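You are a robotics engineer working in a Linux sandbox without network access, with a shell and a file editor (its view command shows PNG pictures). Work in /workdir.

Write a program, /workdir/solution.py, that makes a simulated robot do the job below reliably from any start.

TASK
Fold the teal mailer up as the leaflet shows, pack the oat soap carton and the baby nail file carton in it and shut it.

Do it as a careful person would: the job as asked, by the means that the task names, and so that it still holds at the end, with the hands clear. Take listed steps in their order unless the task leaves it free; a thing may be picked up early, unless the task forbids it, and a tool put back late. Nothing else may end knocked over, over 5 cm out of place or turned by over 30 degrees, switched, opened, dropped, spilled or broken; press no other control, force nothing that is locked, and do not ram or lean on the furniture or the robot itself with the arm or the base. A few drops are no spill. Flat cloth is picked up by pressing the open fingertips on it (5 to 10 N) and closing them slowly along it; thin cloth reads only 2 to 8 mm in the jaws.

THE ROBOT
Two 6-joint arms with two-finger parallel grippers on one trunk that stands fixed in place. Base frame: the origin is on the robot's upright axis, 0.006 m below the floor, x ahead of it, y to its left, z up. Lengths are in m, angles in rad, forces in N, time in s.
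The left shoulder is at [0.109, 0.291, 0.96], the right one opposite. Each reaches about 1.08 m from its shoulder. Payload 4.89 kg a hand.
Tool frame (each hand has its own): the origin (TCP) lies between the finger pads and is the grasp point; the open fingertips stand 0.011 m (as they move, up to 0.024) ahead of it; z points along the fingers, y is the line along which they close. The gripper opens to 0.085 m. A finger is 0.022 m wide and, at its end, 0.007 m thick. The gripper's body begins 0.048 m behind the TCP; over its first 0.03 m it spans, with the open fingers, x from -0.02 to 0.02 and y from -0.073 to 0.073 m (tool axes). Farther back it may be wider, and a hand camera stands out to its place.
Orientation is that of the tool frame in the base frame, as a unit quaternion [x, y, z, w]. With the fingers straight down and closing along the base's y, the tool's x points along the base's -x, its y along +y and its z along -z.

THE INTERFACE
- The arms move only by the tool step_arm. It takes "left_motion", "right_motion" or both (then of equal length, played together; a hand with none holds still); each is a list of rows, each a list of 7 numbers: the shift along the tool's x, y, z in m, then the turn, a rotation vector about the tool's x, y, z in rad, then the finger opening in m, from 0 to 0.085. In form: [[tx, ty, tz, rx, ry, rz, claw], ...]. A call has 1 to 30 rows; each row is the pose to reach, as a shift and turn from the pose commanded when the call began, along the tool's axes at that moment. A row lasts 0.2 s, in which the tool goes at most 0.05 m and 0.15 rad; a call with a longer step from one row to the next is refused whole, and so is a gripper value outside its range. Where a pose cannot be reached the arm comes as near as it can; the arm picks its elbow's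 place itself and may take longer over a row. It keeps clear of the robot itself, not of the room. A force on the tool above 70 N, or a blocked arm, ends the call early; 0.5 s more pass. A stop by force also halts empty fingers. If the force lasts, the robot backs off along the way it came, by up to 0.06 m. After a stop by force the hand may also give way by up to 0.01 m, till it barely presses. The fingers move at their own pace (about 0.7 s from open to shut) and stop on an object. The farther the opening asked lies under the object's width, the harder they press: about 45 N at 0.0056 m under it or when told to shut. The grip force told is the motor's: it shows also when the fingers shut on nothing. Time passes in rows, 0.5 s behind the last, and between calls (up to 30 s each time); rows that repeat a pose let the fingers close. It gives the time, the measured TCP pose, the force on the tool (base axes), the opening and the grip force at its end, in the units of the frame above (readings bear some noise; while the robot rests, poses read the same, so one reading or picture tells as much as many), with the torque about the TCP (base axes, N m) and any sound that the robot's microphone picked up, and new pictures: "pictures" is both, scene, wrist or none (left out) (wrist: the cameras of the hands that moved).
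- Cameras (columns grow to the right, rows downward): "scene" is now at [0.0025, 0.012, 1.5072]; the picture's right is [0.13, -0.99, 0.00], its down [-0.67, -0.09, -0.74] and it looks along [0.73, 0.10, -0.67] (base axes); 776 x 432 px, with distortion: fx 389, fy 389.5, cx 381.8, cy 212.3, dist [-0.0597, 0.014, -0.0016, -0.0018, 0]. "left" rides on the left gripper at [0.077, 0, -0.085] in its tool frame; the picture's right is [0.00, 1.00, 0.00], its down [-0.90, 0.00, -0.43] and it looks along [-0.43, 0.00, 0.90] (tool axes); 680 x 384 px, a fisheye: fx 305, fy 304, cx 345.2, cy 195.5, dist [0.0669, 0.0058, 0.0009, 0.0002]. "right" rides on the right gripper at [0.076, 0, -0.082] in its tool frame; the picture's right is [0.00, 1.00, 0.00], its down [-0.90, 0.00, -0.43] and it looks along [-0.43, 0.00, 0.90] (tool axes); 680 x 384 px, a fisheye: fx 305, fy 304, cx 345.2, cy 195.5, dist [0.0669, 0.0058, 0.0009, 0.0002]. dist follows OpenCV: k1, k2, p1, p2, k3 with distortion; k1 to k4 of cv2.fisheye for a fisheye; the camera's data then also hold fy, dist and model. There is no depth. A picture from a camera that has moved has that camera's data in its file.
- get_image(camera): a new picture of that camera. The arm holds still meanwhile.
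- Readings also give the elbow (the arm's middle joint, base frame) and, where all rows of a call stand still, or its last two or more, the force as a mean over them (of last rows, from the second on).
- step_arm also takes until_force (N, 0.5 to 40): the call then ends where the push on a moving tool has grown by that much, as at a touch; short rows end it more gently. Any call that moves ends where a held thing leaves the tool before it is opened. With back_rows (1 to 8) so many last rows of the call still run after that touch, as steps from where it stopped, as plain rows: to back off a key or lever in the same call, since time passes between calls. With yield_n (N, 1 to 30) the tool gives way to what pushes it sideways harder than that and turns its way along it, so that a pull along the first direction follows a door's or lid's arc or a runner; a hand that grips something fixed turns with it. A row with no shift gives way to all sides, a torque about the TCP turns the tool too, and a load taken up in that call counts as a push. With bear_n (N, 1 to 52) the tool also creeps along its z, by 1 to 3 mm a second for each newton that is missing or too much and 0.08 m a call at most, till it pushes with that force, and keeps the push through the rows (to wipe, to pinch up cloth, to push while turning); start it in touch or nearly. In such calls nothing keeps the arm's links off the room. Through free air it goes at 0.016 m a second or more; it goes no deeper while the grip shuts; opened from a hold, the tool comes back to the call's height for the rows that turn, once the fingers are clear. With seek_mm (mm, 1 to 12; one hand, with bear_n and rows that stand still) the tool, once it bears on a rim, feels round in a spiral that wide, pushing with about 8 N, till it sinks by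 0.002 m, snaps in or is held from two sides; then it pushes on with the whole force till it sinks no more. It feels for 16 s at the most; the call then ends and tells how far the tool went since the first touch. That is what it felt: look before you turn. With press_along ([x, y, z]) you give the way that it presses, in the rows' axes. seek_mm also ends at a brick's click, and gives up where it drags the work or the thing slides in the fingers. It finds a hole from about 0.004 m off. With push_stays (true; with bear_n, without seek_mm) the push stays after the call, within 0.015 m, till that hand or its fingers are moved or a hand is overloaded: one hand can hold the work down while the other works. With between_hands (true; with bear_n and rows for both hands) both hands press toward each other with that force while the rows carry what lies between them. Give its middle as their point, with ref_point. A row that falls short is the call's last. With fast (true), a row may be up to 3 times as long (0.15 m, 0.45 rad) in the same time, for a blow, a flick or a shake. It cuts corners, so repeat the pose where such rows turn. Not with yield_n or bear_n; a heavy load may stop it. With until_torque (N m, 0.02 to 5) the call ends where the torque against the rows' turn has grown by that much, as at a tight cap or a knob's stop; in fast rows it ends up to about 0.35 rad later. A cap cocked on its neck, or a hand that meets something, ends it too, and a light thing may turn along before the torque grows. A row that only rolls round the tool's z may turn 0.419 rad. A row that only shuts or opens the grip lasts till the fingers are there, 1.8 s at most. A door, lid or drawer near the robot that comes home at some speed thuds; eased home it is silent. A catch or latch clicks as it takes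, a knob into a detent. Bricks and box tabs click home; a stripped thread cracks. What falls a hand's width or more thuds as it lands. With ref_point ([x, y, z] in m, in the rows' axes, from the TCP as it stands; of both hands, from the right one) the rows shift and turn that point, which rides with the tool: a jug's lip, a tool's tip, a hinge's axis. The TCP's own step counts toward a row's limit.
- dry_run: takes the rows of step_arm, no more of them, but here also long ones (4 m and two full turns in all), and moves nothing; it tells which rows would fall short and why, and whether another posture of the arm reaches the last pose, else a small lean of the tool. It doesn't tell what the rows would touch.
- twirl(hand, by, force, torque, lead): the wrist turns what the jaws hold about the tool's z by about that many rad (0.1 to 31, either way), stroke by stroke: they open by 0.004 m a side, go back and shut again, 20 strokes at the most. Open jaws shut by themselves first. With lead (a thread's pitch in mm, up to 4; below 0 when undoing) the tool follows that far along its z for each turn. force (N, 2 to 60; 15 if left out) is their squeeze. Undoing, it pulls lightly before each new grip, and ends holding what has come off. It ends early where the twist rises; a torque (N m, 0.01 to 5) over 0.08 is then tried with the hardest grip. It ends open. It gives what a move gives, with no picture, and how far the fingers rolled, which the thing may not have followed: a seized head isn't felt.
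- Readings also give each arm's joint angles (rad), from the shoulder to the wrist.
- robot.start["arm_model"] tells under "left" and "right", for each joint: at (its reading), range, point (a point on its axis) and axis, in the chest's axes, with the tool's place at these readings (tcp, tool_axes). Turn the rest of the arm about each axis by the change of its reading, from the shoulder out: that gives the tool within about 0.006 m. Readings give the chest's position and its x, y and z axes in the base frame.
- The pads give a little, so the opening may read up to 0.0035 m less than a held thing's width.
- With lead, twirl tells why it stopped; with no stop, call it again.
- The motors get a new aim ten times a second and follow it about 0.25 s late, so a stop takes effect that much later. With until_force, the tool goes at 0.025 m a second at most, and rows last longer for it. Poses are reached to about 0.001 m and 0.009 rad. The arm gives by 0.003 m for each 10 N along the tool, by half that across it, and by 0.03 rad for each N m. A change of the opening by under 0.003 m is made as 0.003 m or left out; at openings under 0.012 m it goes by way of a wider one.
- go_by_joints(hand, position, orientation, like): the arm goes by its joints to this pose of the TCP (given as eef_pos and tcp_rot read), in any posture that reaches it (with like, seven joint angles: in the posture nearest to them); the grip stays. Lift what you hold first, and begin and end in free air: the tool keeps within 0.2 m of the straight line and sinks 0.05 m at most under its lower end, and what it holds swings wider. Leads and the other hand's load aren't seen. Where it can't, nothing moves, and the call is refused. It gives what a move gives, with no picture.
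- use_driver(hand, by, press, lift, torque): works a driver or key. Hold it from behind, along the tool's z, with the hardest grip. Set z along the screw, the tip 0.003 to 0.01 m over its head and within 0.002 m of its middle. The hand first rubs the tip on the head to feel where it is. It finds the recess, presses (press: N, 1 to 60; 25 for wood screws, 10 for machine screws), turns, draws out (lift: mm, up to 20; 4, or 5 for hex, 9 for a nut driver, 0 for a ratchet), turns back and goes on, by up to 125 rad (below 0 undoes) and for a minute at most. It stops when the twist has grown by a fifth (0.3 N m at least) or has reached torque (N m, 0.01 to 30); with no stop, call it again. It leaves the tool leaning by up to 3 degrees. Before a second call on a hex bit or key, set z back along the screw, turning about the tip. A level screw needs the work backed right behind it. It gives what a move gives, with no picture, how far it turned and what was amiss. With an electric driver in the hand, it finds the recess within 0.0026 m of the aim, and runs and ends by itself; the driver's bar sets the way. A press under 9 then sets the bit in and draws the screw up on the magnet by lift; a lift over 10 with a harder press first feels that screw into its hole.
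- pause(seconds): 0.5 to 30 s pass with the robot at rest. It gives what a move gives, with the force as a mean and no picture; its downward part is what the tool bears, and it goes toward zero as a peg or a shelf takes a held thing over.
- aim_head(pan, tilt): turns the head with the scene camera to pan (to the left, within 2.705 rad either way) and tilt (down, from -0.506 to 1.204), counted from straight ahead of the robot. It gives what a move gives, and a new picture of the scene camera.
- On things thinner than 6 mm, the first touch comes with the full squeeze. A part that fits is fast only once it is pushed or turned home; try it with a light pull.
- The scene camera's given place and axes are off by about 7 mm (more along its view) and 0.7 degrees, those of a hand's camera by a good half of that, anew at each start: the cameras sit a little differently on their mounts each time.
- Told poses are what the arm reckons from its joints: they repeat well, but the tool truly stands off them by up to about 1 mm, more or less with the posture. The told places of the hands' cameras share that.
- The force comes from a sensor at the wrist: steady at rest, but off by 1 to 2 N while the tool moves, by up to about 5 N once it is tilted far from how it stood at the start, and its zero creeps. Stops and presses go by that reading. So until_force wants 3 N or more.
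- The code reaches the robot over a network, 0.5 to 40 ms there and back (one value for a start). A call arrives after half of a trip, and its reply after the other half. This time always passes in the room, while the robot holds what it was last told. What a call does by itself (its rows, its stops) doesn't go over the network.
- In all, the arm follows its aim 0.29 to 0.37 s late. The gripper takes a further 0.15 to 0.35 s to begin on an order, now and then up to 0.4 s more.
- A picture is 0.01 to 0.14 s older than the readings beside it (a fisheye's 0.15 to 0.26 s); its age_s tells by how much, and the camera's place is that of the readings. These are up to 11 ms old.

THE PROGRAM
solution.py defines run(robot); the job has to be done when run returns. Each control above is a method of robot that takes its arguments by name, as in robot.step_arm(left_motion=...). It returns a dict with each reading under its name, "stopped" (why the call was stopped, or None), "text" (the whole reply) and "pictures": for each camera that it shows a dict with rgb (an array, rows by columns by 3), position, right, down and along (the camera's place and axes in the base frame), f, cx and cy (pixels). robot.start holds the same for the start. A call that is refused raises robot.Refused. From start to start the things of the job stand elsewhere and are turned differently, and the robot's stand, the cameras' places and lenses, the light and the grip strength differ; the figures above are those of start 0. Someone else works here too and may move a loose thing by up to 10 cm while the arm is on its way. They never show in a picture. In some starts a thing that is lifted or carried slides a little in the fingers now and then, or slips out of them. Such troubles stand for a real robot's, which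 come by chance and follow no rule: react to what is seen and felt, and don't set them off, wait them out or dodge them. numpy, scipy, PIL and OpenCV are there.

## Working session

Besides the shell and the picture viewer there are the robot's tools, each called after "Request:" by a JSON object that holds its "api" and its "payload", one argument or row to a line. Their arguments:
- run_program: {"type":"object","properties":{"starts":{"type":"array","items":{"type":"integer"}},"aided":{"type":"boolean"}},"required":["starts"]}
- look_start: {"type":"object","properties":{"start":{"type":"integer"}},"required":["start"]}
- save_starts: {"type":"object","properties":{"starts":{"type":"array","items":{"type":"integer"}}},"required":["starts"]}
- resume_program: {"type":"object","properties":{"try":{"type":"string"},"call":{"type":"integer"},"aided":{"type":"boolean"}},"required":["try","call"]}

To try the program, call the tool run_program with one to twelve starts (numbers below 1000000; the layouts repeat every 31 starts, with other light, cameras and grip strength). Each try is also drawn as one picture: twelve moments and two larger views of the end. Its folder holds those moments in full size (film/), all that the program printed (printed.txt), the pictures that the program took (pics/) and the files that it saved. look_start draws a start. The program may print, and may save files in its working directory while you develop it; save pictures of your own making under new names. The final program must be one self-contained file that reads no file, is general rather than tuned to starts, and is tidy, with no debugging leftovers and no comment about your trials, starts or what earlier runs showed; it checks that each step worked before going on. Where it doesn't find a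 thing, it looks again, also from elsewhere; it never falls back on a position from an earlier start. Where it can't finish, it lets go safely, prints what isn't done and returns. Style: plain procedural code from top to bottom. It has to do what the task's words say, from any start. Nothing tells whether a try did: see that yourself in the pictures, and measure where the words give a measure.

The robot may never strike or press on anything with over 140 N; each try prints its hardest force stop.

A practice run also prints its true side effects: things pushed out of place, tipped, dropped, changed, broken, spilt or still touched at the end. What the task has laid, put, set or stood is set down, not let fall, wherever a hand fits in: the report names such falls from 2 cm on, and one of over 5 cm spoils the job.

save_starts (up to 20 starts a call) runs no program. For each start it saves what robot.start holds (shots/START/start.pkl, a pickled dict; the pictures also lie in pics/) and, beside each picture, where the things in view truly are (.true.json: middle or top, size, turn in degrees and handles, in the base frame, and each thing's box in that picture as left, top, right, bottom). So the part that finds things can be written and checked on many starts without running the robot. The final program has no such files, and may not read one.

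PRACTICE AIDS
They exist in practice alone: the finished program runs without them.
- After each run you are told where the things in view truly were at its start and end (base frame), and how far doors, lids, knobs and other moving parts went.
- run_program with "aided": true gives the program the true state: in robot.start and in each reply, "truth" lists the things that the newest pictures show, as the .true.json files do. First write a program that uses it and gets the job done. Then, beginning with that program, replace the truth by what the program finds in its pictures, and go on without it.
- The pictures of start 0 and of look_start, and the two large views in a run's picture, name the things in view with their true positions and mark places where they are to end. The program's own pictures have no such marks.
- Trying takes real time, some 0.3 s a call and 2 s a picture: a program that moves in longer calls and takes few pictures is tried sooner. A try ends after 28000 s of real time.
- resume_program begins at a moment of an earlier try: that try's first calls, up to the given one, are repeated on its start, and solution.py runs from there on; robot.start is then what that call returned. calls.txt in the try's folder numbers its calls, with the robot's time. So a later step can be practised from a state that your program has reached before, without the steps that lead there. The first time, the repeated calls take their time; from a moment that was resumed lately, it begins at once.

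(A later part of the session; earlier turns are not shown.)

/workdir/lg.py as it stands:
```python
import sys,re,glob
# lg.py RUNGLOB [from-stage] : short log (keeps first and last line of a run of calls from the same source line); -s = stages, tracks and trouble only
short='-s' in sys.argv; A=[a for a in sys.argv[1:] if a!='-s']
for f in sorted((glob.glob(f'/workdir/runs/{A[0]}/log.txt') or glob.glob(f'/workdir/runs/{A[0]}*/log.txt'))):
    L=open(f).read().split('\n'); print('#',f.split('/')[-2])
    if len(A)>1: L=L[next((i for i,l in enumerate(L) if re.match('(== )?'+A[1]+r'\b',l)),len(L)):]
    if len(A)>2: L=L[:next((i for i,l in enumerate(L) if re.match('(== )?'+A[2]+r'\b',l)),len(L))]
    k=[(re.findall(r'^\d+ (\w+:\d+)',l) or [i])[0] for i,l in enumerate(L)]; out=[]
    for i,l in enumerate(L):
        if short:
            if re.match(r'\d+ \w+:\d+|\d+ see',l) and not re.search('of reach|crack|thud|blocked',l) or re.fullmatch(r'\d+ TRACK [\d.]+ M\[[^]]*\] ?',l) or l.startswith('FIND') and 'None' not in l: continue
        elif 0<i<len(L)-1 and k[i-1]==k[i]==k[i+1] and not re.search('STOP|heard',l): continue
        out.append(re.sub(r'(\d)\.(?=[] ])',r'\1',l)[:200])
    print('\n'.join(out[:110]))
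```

```bash
cd /workdir
sed -n '/== home/,$p' runs/070_start103/log.txt | cut -c1-190 | head -27; sed -n '/== home/,$p' runs/070_start122/log.txt | cut -c1-190 | tail -8;  python lg.py 070_start124 pack | tail -22 | cut -c1-170
```

```text
== home @329 t=605 real=860
330 let_wing_go:1336 l[-121. -45.5 110.1] F[1.8 -3.4 -1.9] g13.9/0.1 M[-0.8 0.2 1.3 -0.1 0. ] lw=87
331 shut_lid:1424 l[-200. -80.1 180.5] F[-1.1 -0.5 0.4] g84.0/0.1 
333 TRACK 0.05 M[-1.2 -0.7 1.3 0.2 0. ]
334 shut_lid:1431 l[0.4 -6.4 165.8] F[-0.8 -0. 0.6] g57.1/0.0 
335 shut_lid:1432 l[10.5 -14.2 139.4] F[-2.2 -0.6 2.7] g57.1/0.7 M[-0.1 -1.6 1.3 0.2 0. ] tuck=73
336 let_wing_go:1336 r[121. -45.7 109.1] F[1.4 -2. -0. ] g13.9/0.1 M[-0.2 -0.7 1.3 0.2 0. ] rw=87
337 pin_mailer:1395 r[157.4 0.3 114.3] F[-0.5 -0.7 -1.2] g72.5/0.0 
339 TRACK 0.07 M[1.2 -1.1 1.3 0.2 0. ] tuck 59/73 rw 94/87
340 hold_down:615 r[97.5 -0.3 74.2] F[-1.3 0.2 -1. ] g72.5/0.0 M[2.1 -0. 1.3 0.2 0. ]
341 hold_down:616 r[97.2 0.6 66.9] F[-0.1 -0. 0.1] g72.5/0.6 STOP 
342 hold_down:618 r[96.2 1.4 65.5] F[0.8 -4.3 29.1] g79.2/21.1 tuck=70
343 steer_tuck_flap_in:1403 l[10.9 -16.6 136.6] F[0.2 -0.7 2.3] g54.4/1.4 tuck=79
344 steer_tuck_flap_in:1403 l[10.6 -18.7 129.3] F[0.4 -2.2 3. ] g49.9/1.1 tuck=90 lid=40
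345 steer_tuck_flap_in:1403 l[10.3 -20.1 119.8] F[-2. -0.5 2.5] g44.4/2.5 STOP stopped in row 4 (right hand): the held thing left the tool M[-6.9 13.4 1.3 -1.8 0. ] soap[25.3 12.7 14.8 -0.8 
346 steer_tuck_flap_in:1403 l[10.1 -20.2 119.6] F[-0.4 -0.8 2.6] g44.4/1.1 M[-8. 15.3 1.3 -0.8 0. ] tuck=82
347 steer_tuck_flap_in:1403 l[10.6 -22.2 107.5] F[-0.2 -1.1 1.1] g36.4/0.9 M[-7.8 26.3 1.3 0.2 0. ] soap[23.3 25.6 14.8 0.2 0. ] file[-46.6 22.5 12.8 0.2 0. ] tuck=76 lid=61
348 steer_tuck_flap_in:1403 l[10.1 -26.9 96.5] F[-0. -0.8 1.2] g36.4/0.2 M[-8. 29.3 1.3 0.2 0. ] tuck=72 lid=67
349 steer_tuck_flap_in:1403 l[9.8 -31. 85.1] F[0.5 -1.3 0.2] g38.4/0.2 M[-8.2 31.3 1.3 0.2 0. ] soap[23.1 28.6 14.8 0.2 0. ] file[-45.9 25.5 12.8 0.2 0. ] tuck=66 lid=73
350 steer_tuck_flap_in:1406 l[10.5 -47.3 90.4] F[-0.1 -0.4 1.8] g60.0/0.1 M[-7.7 24.3 1.3 0.2 0. ] soap[23.5 23.6 14.8 0.2 0. ] file[-45.4 19.6 12.8 0.2 0. ] tuck=54 lid=77
351 shut_lid:1439 l[10.2 -49.3 64. ] F[-0.3 1.2 6.5] g62.8/1.9 M[-9.4 7.2 1.3 -2.8 0. ] soap[22.9 4.5 14.8 -1.8 0. ] file[-46.4 5.4 12.8 -2.8 0. ] tuck=38 front=91 lid=87 lw=89
352 lift_off:630 l[9.9 -50. 82.9] F[-0.8 -0.8 1.4] g60.7/0.1 tuck=43 lid=80
353 withdraw:638 l[-199.9 -79.9 179.8] F[-0.9 -0.5 0.7] g84.4/0.1 M[-10.3 6.1 1.3 -2.8 0. ] lid=60
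354 lift_off:630 r[96.7 0.4 45.1] F[-0.6 -0.6 -0.8] g72.5/0.1 M[-10.3 6.1 1.3 -1.8 0. ]
355 lift_off:630 r[96. 1.4 85.4] F[-0.9 -0.3 -0.8] g72.5/0.0 M[-11.4 7. 1.3 -1.8 0. ]
356 withdraw:638 r[200.5 -80.2 180.2] F[-1.1 -1. -1. ] g84.4/0.0 
357 lid_is_shut:1414 l[-199.7 20.4 49.5] F[-1.2 -0.6 0.6] g84.4/0.0 
318 shut_lid:1432 l[10.1 -14.1 139.3] F[2.4 0.7 2. ] g57.1/0.4 tuck=72
319 let_wing_go:1336 r[119.3 -46.4 109.5] F[-1.2 -2.3 -5. ] g14.0/0.0 rw=87
320 pin_mailer:1395 r[157.8 0.2 114.4] F[-0.2 -1.2 -0.9] g72.8/0.0 lt=93
322 TRACK 0.05 M[0.8 -0.5 0.4 -0.1 0. ] tuck 59/72 rw 93/87
323 hold_down:615 r[97.6 -0.1 73.5] F[-0.3 -0.5 -0.9] g72.8/0.0 
324 hold_down:616 r[97.8 -0.1 65.7] F[0.3 -0.4 0.9] g72.8/0.3 STOP 
325 hold_down:618 r[98.5 1.2 45.6] F[3.5 -2.3 18.7] g78.4/1.2 
FAILED home Trouble('the right hand does not bear on the mailer')
236 pack_carton:1271 r[429.2 -172.2 179.7] F[2.1 0.8 -0.4] g84.0/0.0 
237 reach_round:1204 l[237.4 118.9 137.6] F[-0.3 1 -0.4] g64.9/0.0 M[3 1.3 2 1.2 0 ]
FIND left baby [277.2 126.2] w43.8 [1.6 -1.1 0.1 -0.2 -0.2]
239 reach_round:1204 l[262.2 123 65.9] F[-0.4 1 -0.6] g64.5/0.1 
241 reach_round:1210 l[278.3 125.7 14 ] F[-0.3 0.6 -0.4] g64.5/0.1 
SLID [-0.8 -0.1 1 ]
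243 grip_lightly:1220 l[279.3 125.9 10.7] F[-0.3 0.6 -0.4] g47.7/0.1 
256 grip_lightly:1220 l[280.3 125.9 10.3] F[-0.4 0.7 -0.6] g43.7/2.2 
257 carry_in:1239 l[200.6 2.8 42.9] F[0.3 -0.6 -0.7] g43.7/3.1 file[201.2 -2.4 47.5 0.2 0 ]
260 see M[3.8 1.1 2 -2.5 0 ]
260 TRACK 0.01 M[1.6 -1.9 2 0.1 0 ]
SLID [-0.3 -1.7 1 ]
262 carry_in:1248 l[-30.7 4.8 63.5] F[0.6 -0.4 -0.1] g43.7/2.4 file[-29.6 0 67.5 0.1 5 ]
263 carry_in:1251 l[-30.6 16.5 10.9] F[0.4 -0.8 1.9] g43.7/3.5 file[-29.5 11.2 15.5 0.1 4 ]
264 pack_carton:1277 l[-27.7 6.6 39.4] F[0.6 -1.1 -0.1] g53.1/0.0 M[-0.4 -1.5 2 0.1 0 ] file[-31.7 10.6 14.5 -0.9 0 ]
265 look_inside:1109 l[-0.4 20.1 125.4] F[-0.4 -0.1 0 ] g84.4/0.1 
FIND left baby [-32.4 12.5] w46.2 [1.7 1.1 0.1 2.2 1 ]
267 withdraw:638 l[-199.8 -80.2 180.6] F[-1.4 1 -0.8] g84.4/0.0 
268 look_for:1118 r[277.3 76.4 154 ] F[-1 -0.5 1.7] g84.0/0.1 
FIND right oat [259.1 216.4] w44.0 [2.1 0.5 0.2 -3 -1.5]
FAILED pack Trouble('the oat soap carton is out of reach')
```

```bash
cd /workdir && wc -l src/*.py && cat src/80_lid.py
```

```text
  128 src/10_model.py
   90 src/20_camera.py
  181 src/30_fit.py
   70 src/35_cartons.py
  194 src/40_motion.py
  148 src/50_place.py
  258 src/60_fold.py
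  226 src/70_pack.py
  149 src/80_lid.py
   29 src/90_run.py
 1473 total
# ---------------------------------------------------------------- shutting the lid

def lid_opening():
    return 180 - known['back'] - known['lid']


def on_lid(opening, point):
    """A point of the lid's own frame (y from its hinge along it, z to its inner side), with the lid so far open."""
    return [0, known['deep'] + 1, known['high'] + 1.5] + turn('x', 180 - opening).apply(point)


def on_wing(s, opening, wing, gap=0, back=0):
    """The pads on both faces of a wing; the fingers come slantwise over its outer corner."""
    bent, out = turn('y', -s * wing), np.array([s * sind(38), cosd(38), 0])
    point = [s * (known['wide'] - 11.6), 0, 0] + bent.apply([s * 30, 62, 0] + back * out)
    return pose(on_lid(opening, point), turn('x', 180 - opening) * bent * pointing(-out, [s, 0, 0]), gap)


def pinch_wing(s):
    hand, wing = HAND[s], f'{HAND[s]} wing'

    def astride(gap, back=0):
        return on_wing(s, lid_opening(), max(known[wing], 12), gap, back)

    for _ in range(3):
        travel({hand: [astride(64, 70)]})
        track([hand, 'scene'])
        move(hand, astride(64, 60), *[astride(gap) for gap in (64, 44, 26, 12, 0)], step=20, wait=3)
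        if 1 < measured(hand)[2] < 6:
            known[wing] = max(known[wing], 12)
            return
        travel({hand: [astride(64), astride(64), astride(64, 70), rest_pose(hand)]})
        track(CAMERAS, 'lid', wing)
    raise Trouble(f'the {wing} could not be pinched')


def let_wing_go(s):
    """Opens just a little, and outward, so that the inner finger passes the tuck flap on its way back."""
    tcp, tool, gap = shifted(HAND[s], [3 * s, 0, 0], 14)
    back, aside = tcp - tool.apply(44 * UP), turn('z', known['yaw']).apply([40 * s, 0, 0])
    travel({HAND[s]: [(point, tool, gap) for point in (tcp, tcp, tcp, back, back + aside)]})


def swing_lid(opening, wings):
    """Swings the lid by the held wings, {side: angle}, and bends them to these angles on the way."""
    paths = {HAND[s]: [on_wing(s, *angles) for angles in np.linspace(
        (lid_opening(), known[f'{HAND[s]} wing']), (opening, wing), 14)] for s, wing in wings.items()}
    if move_hands(paths, step=15, wait=2):
        raise Trouble('the lid could not be swung')
    known.update({f'{HAND[s]} wing': wing for s, wing in wings.items()}, lid=180 - opening - known['back'])


def fold_tuck_flap():
    """Bends the tuck flap just past square, and no farther, for it is its spring that keeps the lid shut."""
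    tool, opening = turn('y', -15) * DOWN, lid_opening()

    def against(a, clear=0):
        point = [50, 2 * known['deep'] - 3.1, 0] + turn('x', a).apply([0, 42, -1.5 - clear])
        return pose(on_lid(opening, point), tool, 0, (11 * np.clip(3 * cosd(a + 90 - opening), -1, 1), 7, 0))

    travel({LEFT: [pose([-130, 60, 265], tool), pose([45, 92, 250], tool), against(0, 21)]})
    move(LEFT, *[against(a) for a in np.linspace(0, 100, 12)], wait=18)
    travel({LEFT: [against(a) for a in np.linspace(100, 40, 5)] + [against(40, 30), pose([-170, 30, 245], tool, 64)]})
    known['tuck'] = 54
    track([LEFT, 'scene'], 'tuck')


def fold_lid_flaps():
    """Folds the tuck flap and both wings, and lowers the lid by its wings until they are inside the side walls."""
    track(CAMERAS, 'lid', 'left wing')
    pinch_wing(-1)
    swing_lid(90, {-1: known['left wing']})
    pinch_wing(1)
    let_wing_go(-1)
    fold_until('tuck', 35, fold_tuck_flap)
    pinch_wing(-1)
    wings = {-1: 94, 1: 94}
    swing_lid(100, wings)
    swing_lid(80, wings)
    # Close to the robot the left wrist could not bend far enough to leave its wing, so the hands push the mailer off.
    known.update(zip('xyz', to_room([0, max(0, 630 - np.hypot(*to_mailer(shoulder(LEFT))[:2])), 0])))
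    swing_lid(54, wings)


def on_top(opening, lean, gap, back=0):
    """The left hand with its rear finger on the lid and its other finger out beyond the lid's front edge."""
    tool = turn('x', lean) * turn('y', -20) * pointing(-UP, [-1, 0, 0])
    return pose(on_lid(opening, [0, 2 * known['deep'] - 35.1, -1.5]), tool, gap, (11, gap / 2, back))


def in_fork(opening, tuck, back=0):
    """The lid's front edge in the fork of the left fingers, which hold the tuck flap at this angle."""
    _, y, z = turn('x', 180 - opening).apply([0, 32, 1.5] + turn('x', tuck).apply([0, 36, -1.5]))
    return on_top(opening, np.degrees(np.arctan2(-z, -y)), np.hypot(y, z), back)


def pin_mailer():
    """The light mailer would slide from under the lid's spring, so the right hand presses on its right wall."""
    ridge, tool = np.array([known['wide'] + 4, 0, known['high'] + 1]), turn('y', 17) * pointing(-UP, [1, 0, 0])
    travel({RIGHT: [pose(ridge + [60, 0, 50], tool, 72)]})
    track([RIGHT, 'scene'], 'lid')
    hold_down(RIGHT, ridge, tool, 72, 42, (10,))


def steer_tuck_flap_in():
    """Lowers the lid in the fork and bends the flap in behind the front wall. Tells whether it went freely."""
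    for opening, tuck in ((52, 80), (49, 92), (44, 106), (37, 120), (29, 121), (22, 117)):
        move(LEFT, in_fork(min(opening, lid_opening()), tuck), step=5, wait=1)
        if force(LEFT)[2] > 20:
            return False
    move(LEFT, *[on_top(*stage) for stage in ((22, 30, 44), (21, 20, 50), (19, 10, 56), (15, 0, 60))], step=8)
    return True


def lid_is_shut():
    """Looks from low beside the lid, where a gap or a flap left outside would show."""
    withdraw(LEFT)
    withdraw(RIGHT)
    travel({LEFT: [pose([-200, 20, 50], turn('y', -55) * DOWN, 84)]})
    known.update({'left wing': 90, 'right wing': 90})
    views = track(CAMERAS, 'lid', guesses=[dict(lid=180 - known['back'] - opening, tuck=tuck)
                                           for opening in range(0, 91, 10) for tuck in (90, 65)])
    travel({LEFT: [rest_pose(LEFT)]})
    return lid_opening() < 5 and max(score(views, tuck=tuck) for tuck in range(-15, 61, 15)) < 1.05 * score(views)


def shut_lid():
    let_wing_go(-1)
    travel({LEFT: [rest_pose(LEFT)]})
    for beyond in (6, 10, 14):
        track([LEFT, 'scene'], 'tuck')
        opening = lid_opening()
        if opening > 27:
            # The finger on the nearly level flap keeps the lid from springing up when its wing is let go.
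            tuck = max(72, known['tuck'])
            travel({LEFT: [in_fork(opening, tuck, back) for back in (65, 30)]})
            move(LEFT, in_fork(opening, tuck), step=8)
        else:
            travel({LEFT: [on_top(opening + 10, 0, 60, back) for back in (40, 0)]})
        if measured(RIGHT)[2] < 10:
            let_wing_go(1)
        pin_mailer()
        if opening <= 27 or steer_tuck_flap_in():
            move(LEFT, *[on_top(opening, -1, 60) for opening in (10, 4, 0, -beyond)], step=3, wait=15, until_force=25)
        if lid_is_shut():
            return
    raise Trouble('the lid is not shut with its flaps inside')
```

```bash
cd /workdir && cat src/10_model.py src/40_motion.py src/90_run.py
```

```text
"""Folds the teal mailer, packs the two cartons in it and shuts it.

Lengths are in mm and angles in degrees. The mailer's frame has its origin on the table under the
middle of the mailer's floor, X to the right, Y toward the lid and Z up. A side is -1 (left) or 1 (right).
"""
import re
from itertools import product
from types import SimpleNamespace

import cv2
import numpy as np
from scipy import ndimage
from scipy.spatial.transform import Rotation

LEFT, RIGHT = 'left', 'right'
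HAND = {-1: LEFT, 1: RIGHT}
SIDE = {LEFT: -1, RIGHT: 1}
CAMERAS = ('scene', LEFT, RIGHT)
UP = np.array([0., 0., 1.])
CARD = 3.0
ROLL_AT = 13.0
HINGES = ['front', 'back', 'lid', 'tuck'] + [f'{hand} {part}' for hand in (LEFT, RIGHT) for part in (
    'front ear', 'back ear', 'outer', 'top', 'inner', 'wing')]
SOAP, FILES = 'oat soap carton', 'baby nail file carton'
USUAL_SIZE = {SOAP: dict(wide=50, long=75, high=21), FILES: dict(wide=45.5, long=85, high=18)}

# The link to the robot, its newest readings and the poses that its hands were last sent to.
arm = SimpleNamespace(robot=None, model=None, now={}, aim={}, heard='')
# All that the cameras measure: the mailer's place, size and hinge angles, and how the cameras sit.
known = {}


class Trouble(Exception):
    """A step of the job did not work."""


def sind(a):
    return np.sin(np.radians(a))


def cosd(a):
    return np.cos(np.radians(a))


def unit(v):
    v = np.asarray(v, float)
    return v / np.linalg.norm(v, axis=-1, keepdims=True)


def turn(axis, angle):
    return Rotation.from_rotvec(np.eye(3)['xyz'.index(axis)] * np.radians(angle))


def to_room(points, state=known):
    return turn('z', state['yaw']).apply(points) + [state['x'], state['y'], state['z']]


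def to_mailer(points, state=known):
    return turn('z', -state['yaw']).apply(np.subtract(points, [state['x'], state['y'], state['z']]))


# ---------------------------------------------------------------- the mailer's shape

def pattern(state):
    """The flat blank as {panel: (parent, point on the hinge, hinge axis, convex outline)}.

    'wide' and 'deep' are half the floor's width and depth, 'high' is the height of the walls."""
    w, d, h = state['wide'], state['deep'], state['high']
    lid, tuck, top, inner = d + h, 3 * d + h - 3.1, w + h, w + h + 6.8

    def across_x(half):
        return half + [(-x, y) for x, y in half[::-1]]

    def across_y(half):
        return half + [(x, -y) for x, y in half[::-1]]

    ear = [(w - 3.3 + x, d + y) for x, y in ((0, 3), (48, 3), (52, 7.5), (52, h - 18), (28, h - 4.5), (0, h - 3))]
    wing = [(w - 11.6 + x, lid + y * d / 56.5) for x, y in (
        (0, 1.5), (20.3, 8.5), (36.3, 21.5), (48.3, 37.5), (54.8, 53.5), (54.8, 83.5), (0, 103))]
    flap = [(w - x, tuck + y) for x, y in ((17.3, 0), (21.3, h - 16.4), (25, h - 10), (31, h - 7.4))]
    panels = {
        'floor': (None, (0, 0), (1, 0), across_x([(w, -d), (w, d)])),
        'front': ('floor', (0, -d), (-1, 0), across_x([(w - 3, -d), (w - 3, .5 - lid)])),
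        'back': ('floor', (0, d), (1, 0), across_x([(w - 3, d), (w - 3, lid)])),
        'lid': ('back', (0, lid), (1, 0), across_x([(w - 11, lid), (w - 11, tuck)])),
        'tuck': ('lid', (0, tuck), (1, 0), across_x(flap))}
    for s, hand in HAND.items():
        for part, parent, x, outline in (
                ('front ear', 'front', w - 3.3, [(x, -y) for x, y in ear]),
                ('back ear', 'back', w - 3.3, ear),
                ('outer', 'floor', w, across_y([(w, d + 1), (top, d + 1)])),
                ('top', f'{hand} outer', top, across_y([(top, d - 3), (inner, d - 3)])),
                ('inner', f'{hand} top', inner, across_y([(inner, d - 3.3), (inner + h - 1.6, d - 6)])),
                ('wing', 'lid', w - 11.6, wing)):
            panels[f'{hand} {part}'] = (parent, (s * x, 0), (0, -s), [(s * x, y) for x, y in outline])
    return panels


def folded(state):
    """The panels as they stand in the room: a list of (axes, origin, anticlockwise outline)."""
    frames = {None: (turn('z', state['yaw']).as_matrix(), to_room(UP * CARD / 2, state))}
    panels = []
    for name, (parent, point, axis, outline) in pattern(state).items():
        axes, origin = frames[parent]
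        turned = axes @ cv2.Rodrigues(np.radians(state.get(name, 0)) * np.array([*axis, 0.]))[0]
        frames[name] = turned, origin + (axes - turned) @ [*point, 0]
        outline = np.array(outline, float)
        panels.append((*frames[name], outline if cv2.contourArea(np.float32(outline), True) > 0 else outline[::-1]))
    return panels


def cast(panels, eye, ways):
    """For each ray: the panel whose teal face it meets first (-1 for a cut edge or none), and how far off."""
    face, nearest = np.full(len(ways), -1), np.full(len(ways), np.inf)
    for index, (axes, origin, outline) in enumerate(panels):
        sides = np.roll(outline, -1, 0) - outline
        normals = np.r_[[UP, -UP], np.c_[sides[:, 1], -sides[:, 0], 0 * sides[:, 0]]]
        room = np.r_[CARD / 2, CARD / 2, (normals[2:, :2] * outline).sum(1)] - normals @ axes.T @ (eye - origin)
        rate = normals @ axes.T @ ways.T + 1e-12
        depth = room[:, None] / rate
        entry = np.where(rate < 0, depth, -np.inf)
        enters, leaves = entry.max(0), np.where(rate > 0, depth, np.inf).min(0)
        hit = (enters > 0) & (enters < leaves) & (enters < nearest)
        nearest[hit] = enters[hit]
        face[hit] = np.where(entry[:, hit].argmax(0) < 2, index, -1)
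    return face, nearest


# ---------------------------------------------------------------- moving the hands

def pointing(z, x):
    """The tool's orientation with its fingers along z and its camera toward x."""
    z = unit(z)
    x = unit(x - z * np.dot(x, z))
    return Rotation.from_matrix(np.c_[x, np.cross(z, x), z])


DOWN = pointing(-UP, [0, -1, 0])


def finger_end(gap):
    """How far the finger ends stand ahead of the TCP."""
    return 24 - .935 * (57.2 - np.sqrt(57.2 ** 2 - (gap / 2 - 5.1) ** 2))


def measured(hand):
    return (1000 * np.array(arm.now[f'{hand}_eef_pos']), Rotation.from_quat(arm.now[f'{hand}_tcp_rot']),
            float(np.clip(1000 * arm.now[f'{hand}_finger_gap'], 0, 85)))


def shoulder(hand):
    return 1000 * (np.array(arm.now['chest position']) + arm.model[hand]['point'][0])


def wrist_points(hand, tcp, tool):
    """Where the three joints of the wrist are for this pose of the tool, from the hand inward."""
    along = tool.apply(UP)
    outer = tcp - 242 * along
    x, y, _ = outer - shoulder(hand)
    heading = np.arctan2(y, x) - SIDE[hand] * np.arcsin(min(1, 127 / np.hypot(x, y)))
    across = np.array([-np.sin(heading), np.cos(heading), 0])
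    middle = outer - 100 * unit(np.cross(along, across))
    return outer, middle, middle - SIDE[hand] * 127 * across


def spare_reach(hand, target):
    """How much farther the arm could stretch at this pose."""
    return 817 - np.linalg.norm(wrist_points(hand, *target[:2])[2] - shoulder(hand))


def pose(point, tool, gap=0, at=(0, 0, 0), state=known):
    """The target that puts a spot on the hand (at, from between the finger ends) on a point of the mailer's frame."""
    tool = turn('z', state['yaw']) * tool
    return to_room(point, state) - tool.apply(at + UP * finger_end(gap)), tool, gap


def lean_for_reach(hand, point, tool, axis):
    """The least lean, outward (axis y) or to the front (axis x), with which the hand gets to a point."""
    leans = [turn(axis, angle * (SIDE[hand] if axis == 'y' else 1)) for angle in range(0, 25, 4)]
    return next((lean for lean in leans if spare_reach(hand, pose(point, lean * tool)) > 10), leans[-1])


def shifted(hand, by, gap=None):
    tcp, tool, old_gap = arm.aim[hand]
    return tcp + turn('z', known['yaw']).apply(by), tool, old_gap if gap is None else gap


def where(hand, at=(0, 0, 0)):
    tcp, tool, gap = measured(hand)
    return to_mailer(tcp + tool.apply(at + UP * finger_end(gap)))


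def force(hand):
    return turn('z', -known['yaw']).apply(arm.now.get(f'{hand}_mean force', arm.now[f'{hand}_force']))


def between(a, b, share):
    """A target on the way from a to b; the finger ends go straight."""
    tool = a[1] * Rotation.from_rotvec((a[1].inv() * b[1]).as_rotvec() * share)
    start, end = (target[0] + target[1].apply(24 * UP) for target in (a, b))
    return start + (end - start) * share - tool.apply(24 * UP), tool, b[2]


def rows_through(stops, step):
    """Cuts the way through the stops, each {hand: target}, into rows of at most step."""
    rows, last = [], arm.aim
    for stop in stops:
        count = max(max(np.linalg.norm(target[0] - last[hand][0]) / step, (last[hand][1].inv() * target[1]).magnitude() / .14)
                    for hand, target in stop.items())
        rows += [{hand: between(last[hand], target, share) for hand, target in stop.items()}
                 for share in np.linspace(0, 1, int(count) + 2)[1:]]
        last = stop
    return rows


def move_hands(paths, step=42, wait=0, carrying=False, **options):
    """Takes the hands through their lists of targets, then rests for wait rows. Gives why it stopped, or None."""
    stops = [{hand: path[min(i, len(path) - 1)] for hand, path in paths.items()}
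             for i in range(max(map(len, paths.values())) + wait)]
    left_over = []
    while left_over.count(len(stops)) < 5:
        left_over.append(len(stops))
        stops = rows_through(stops, step)
        motions = {f'{hand}_motion': [] for hand in paths}
        for row in stops[:30]:
            for hand, (tcp, tool, gap) in row.items():
                back = arm.aim[hand][1].inv()
                motions[f'{hand}_motion'].append(
                    np.r_[back.apply(tcp - arm.aim[hand][0]) / 1000, (back * tool).as_rotvec(), gap / 1000].tolist())
        arm.now = arm.robot.step_arm(**motions, **options)
        text, stopped = arm.now['text'], arm.now['stopped']
        arm.heard += ' '.join(re.findall('heard:.*', text))
        row = re.search(r'stopped in row (\d+)', text) or re.search(r'out of reach[^(]*?(\d+) \(', text)
        done = min(int(row[1]) if row else 30, len(stops))
        for hand, target in stops[done - 1].items():
            strayed = stopped or 'bear_n' in options or f'{hand} hand out of reach' in text
            arm.aim[hand] = (*measured(hand)[:2], target[2]) if strayed else target
        # Card that merely springs off a finger is told as a held thing leaving it.
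        if stopped and (carrying or 'left the tool' not in text):
            return text
        stops = stops[max(0, done - 2) if stopped else done:]
        if not stops:
            return None
    return arm.now['text']


def move(hand, *targets, **options):
    stopped = move_hands({hand: targets}, **options)
    if stopped and 'until_force' not in options and not options.get('carrying'):
        raise Trouble(f'the {hand} hand was stopped on its way')
    return stopped


def travel(paths):
    """Moves through free air, lets the hands come to rest and takes up any drift of their aim."""
    for _ in range(2):
        if move_hands(paths, wait=2):
            raise Trouble('a hand was stopped on its way')
        astray = [hand for hand in paths if np.linalg.norm(measured(hand)[0] - paths[hand][-1][0]) > 2.5]
        for hand in paths:
            arm.aim[hand] = (*between(arm.aim[hand], measured(hand), 1 if hand in astray else .4)[:2], arm.aim[hand][2])
        paths = {hand: paths[hand][-1:] for hand in astray}
        if not paths:
            return


def touch_down(hand, target):
    if not move(hand, target, step=5, until_force=4):
        raise Trouble('the fingers felt nothing under them')


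def hold_down(hand, spot, tool, gap, push, heights=(110, 18)):
    """Presses the mailer on the table with spread finger ends, and keeps pressing."""
    travel({hand: [pose(spot + z * UP, tool, gap) for z in heights]})
    touch_down(hand, pose(spot - 8 * UP, tool, gap))
    down = arm.aim[hand][1].inv().apply(-UP).tolist()
    move(hand, arm.aim[hand], wait=7, bear_n=push, push_stays=True, press_along=down)
    if force(hand)[2] < push / 2:
        raise Trouble(f'the {hand} hand does not bear on the mailer')


def rest_pose(hand, aside=200):
    """Beside the mailer, with all of it in the hand camera's view."""
    return pose([SIDE[hand] * aside, -.4 * aside, 180], turn('z', SIDE[hand] * 15) * turn('y', SIDE[hand] * 30) * DOWN, 84)


def lift_off(hand):
    """A hand that has pressed on something aims deeper than it stands; a short lift puts that right."""
    travel({hand: [shifted(hand, UP * (45 - min(25, where(hand)[2])))]})


def withdraw(*hands):
    """Lifts the hands straight off their work and takes them to their rest poses."""
    for hand in hands:
        if where(hand)[2] < 100:
            lift_off(hand)
    travel({hand: [shifted(hand, UP * max(0, 120 - where(hand)[2])), rest_pose(hand)] for hand in hands})


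def take_views(*cameras):
    return [make_view(camera, arm.robot.get_image(camera=camera)['pictures'][camera]) for camera in cameras]


def track(cameras, *hinges, guesses=({},)):
    """Measures anew where the mailer lies and how its hinges stand, starting from the best of the guesses.

    The named hinges may have moved far. Gives the views."""
    views = take_views(*cameras)
    loose = {hinge: 6 for hinge in HINGES if known[hinge] and hinge not in known['locked']}
    for step, halvings, slack in ((4, 2, .1), (16, 4, .16)):
        if step > 4:
            views += take_views(*[camera for camera in CAMERAS if camera not in cameras])
            guesses = [dict(x=known['x'] + x, y=known['y'] + y, yaw=known['yaw'] + yaw)
                       for x in range(-105, 106, 35) for y in range(-105, 106, 35) for yaw in (-25, 0, 25)]
        known.update(max(guesses, key=lambda guess: score(views, **guess)))
        search(views, dict(dict.fromkeys(hinges, 12), x=step, y=step, yaw=step / 2), halvings)
        refine(views, dict(loose, **dict.fromkeys(hinges, 15), x=10, y=10, yaw=5))
        if covers(views, slack):
            return views
    raise Trouble('the mailer does not look as it should')


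# ---------------------------------------------------------------- the job

def let_go():
    """Opens each hand a little and backs it off along its fingers."""
    for hand in (LEFT, RIGHT):
        tcp, tool, gap = arm.aim[hand]
        gap = min(84, gap + 15)
        try:
            move_hands({hand: [(tcp, tool, gap)] * 3 + [(tcp + 30 * UP - tool.apply(70 * UP), tool, gap)]}, step=15)
        except arm.robot.Refused as refusal:
            print(f'The {hand} hand could not be backed off: {refusal}')


def run(robot):
    begin(robot)
    steps = [(lay_blank_ready, 'laying the blank ready'),
             (fold_walls_and_ears, 'folding the front and back wall with their ears'),
             (fold_sides, 'rolling and locking the side walls'),
             (pack_cartons, 'packing both cartons'),
             (fold_lid_flaps, "folding the lid's flaps"),
             (shut_lid, 'shutting the lid')]
    for index, (step, _) in enumerate(steps):
        try:
            step()
        except (Trouble, robot.Refused) as trouble:
            let_go()
            print(f'Stopped: {trouble}. Not done: {", ".join(words for _, words in steps[index:])}.')
            return
    print('The mailer is folded, packed and shut.')
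```

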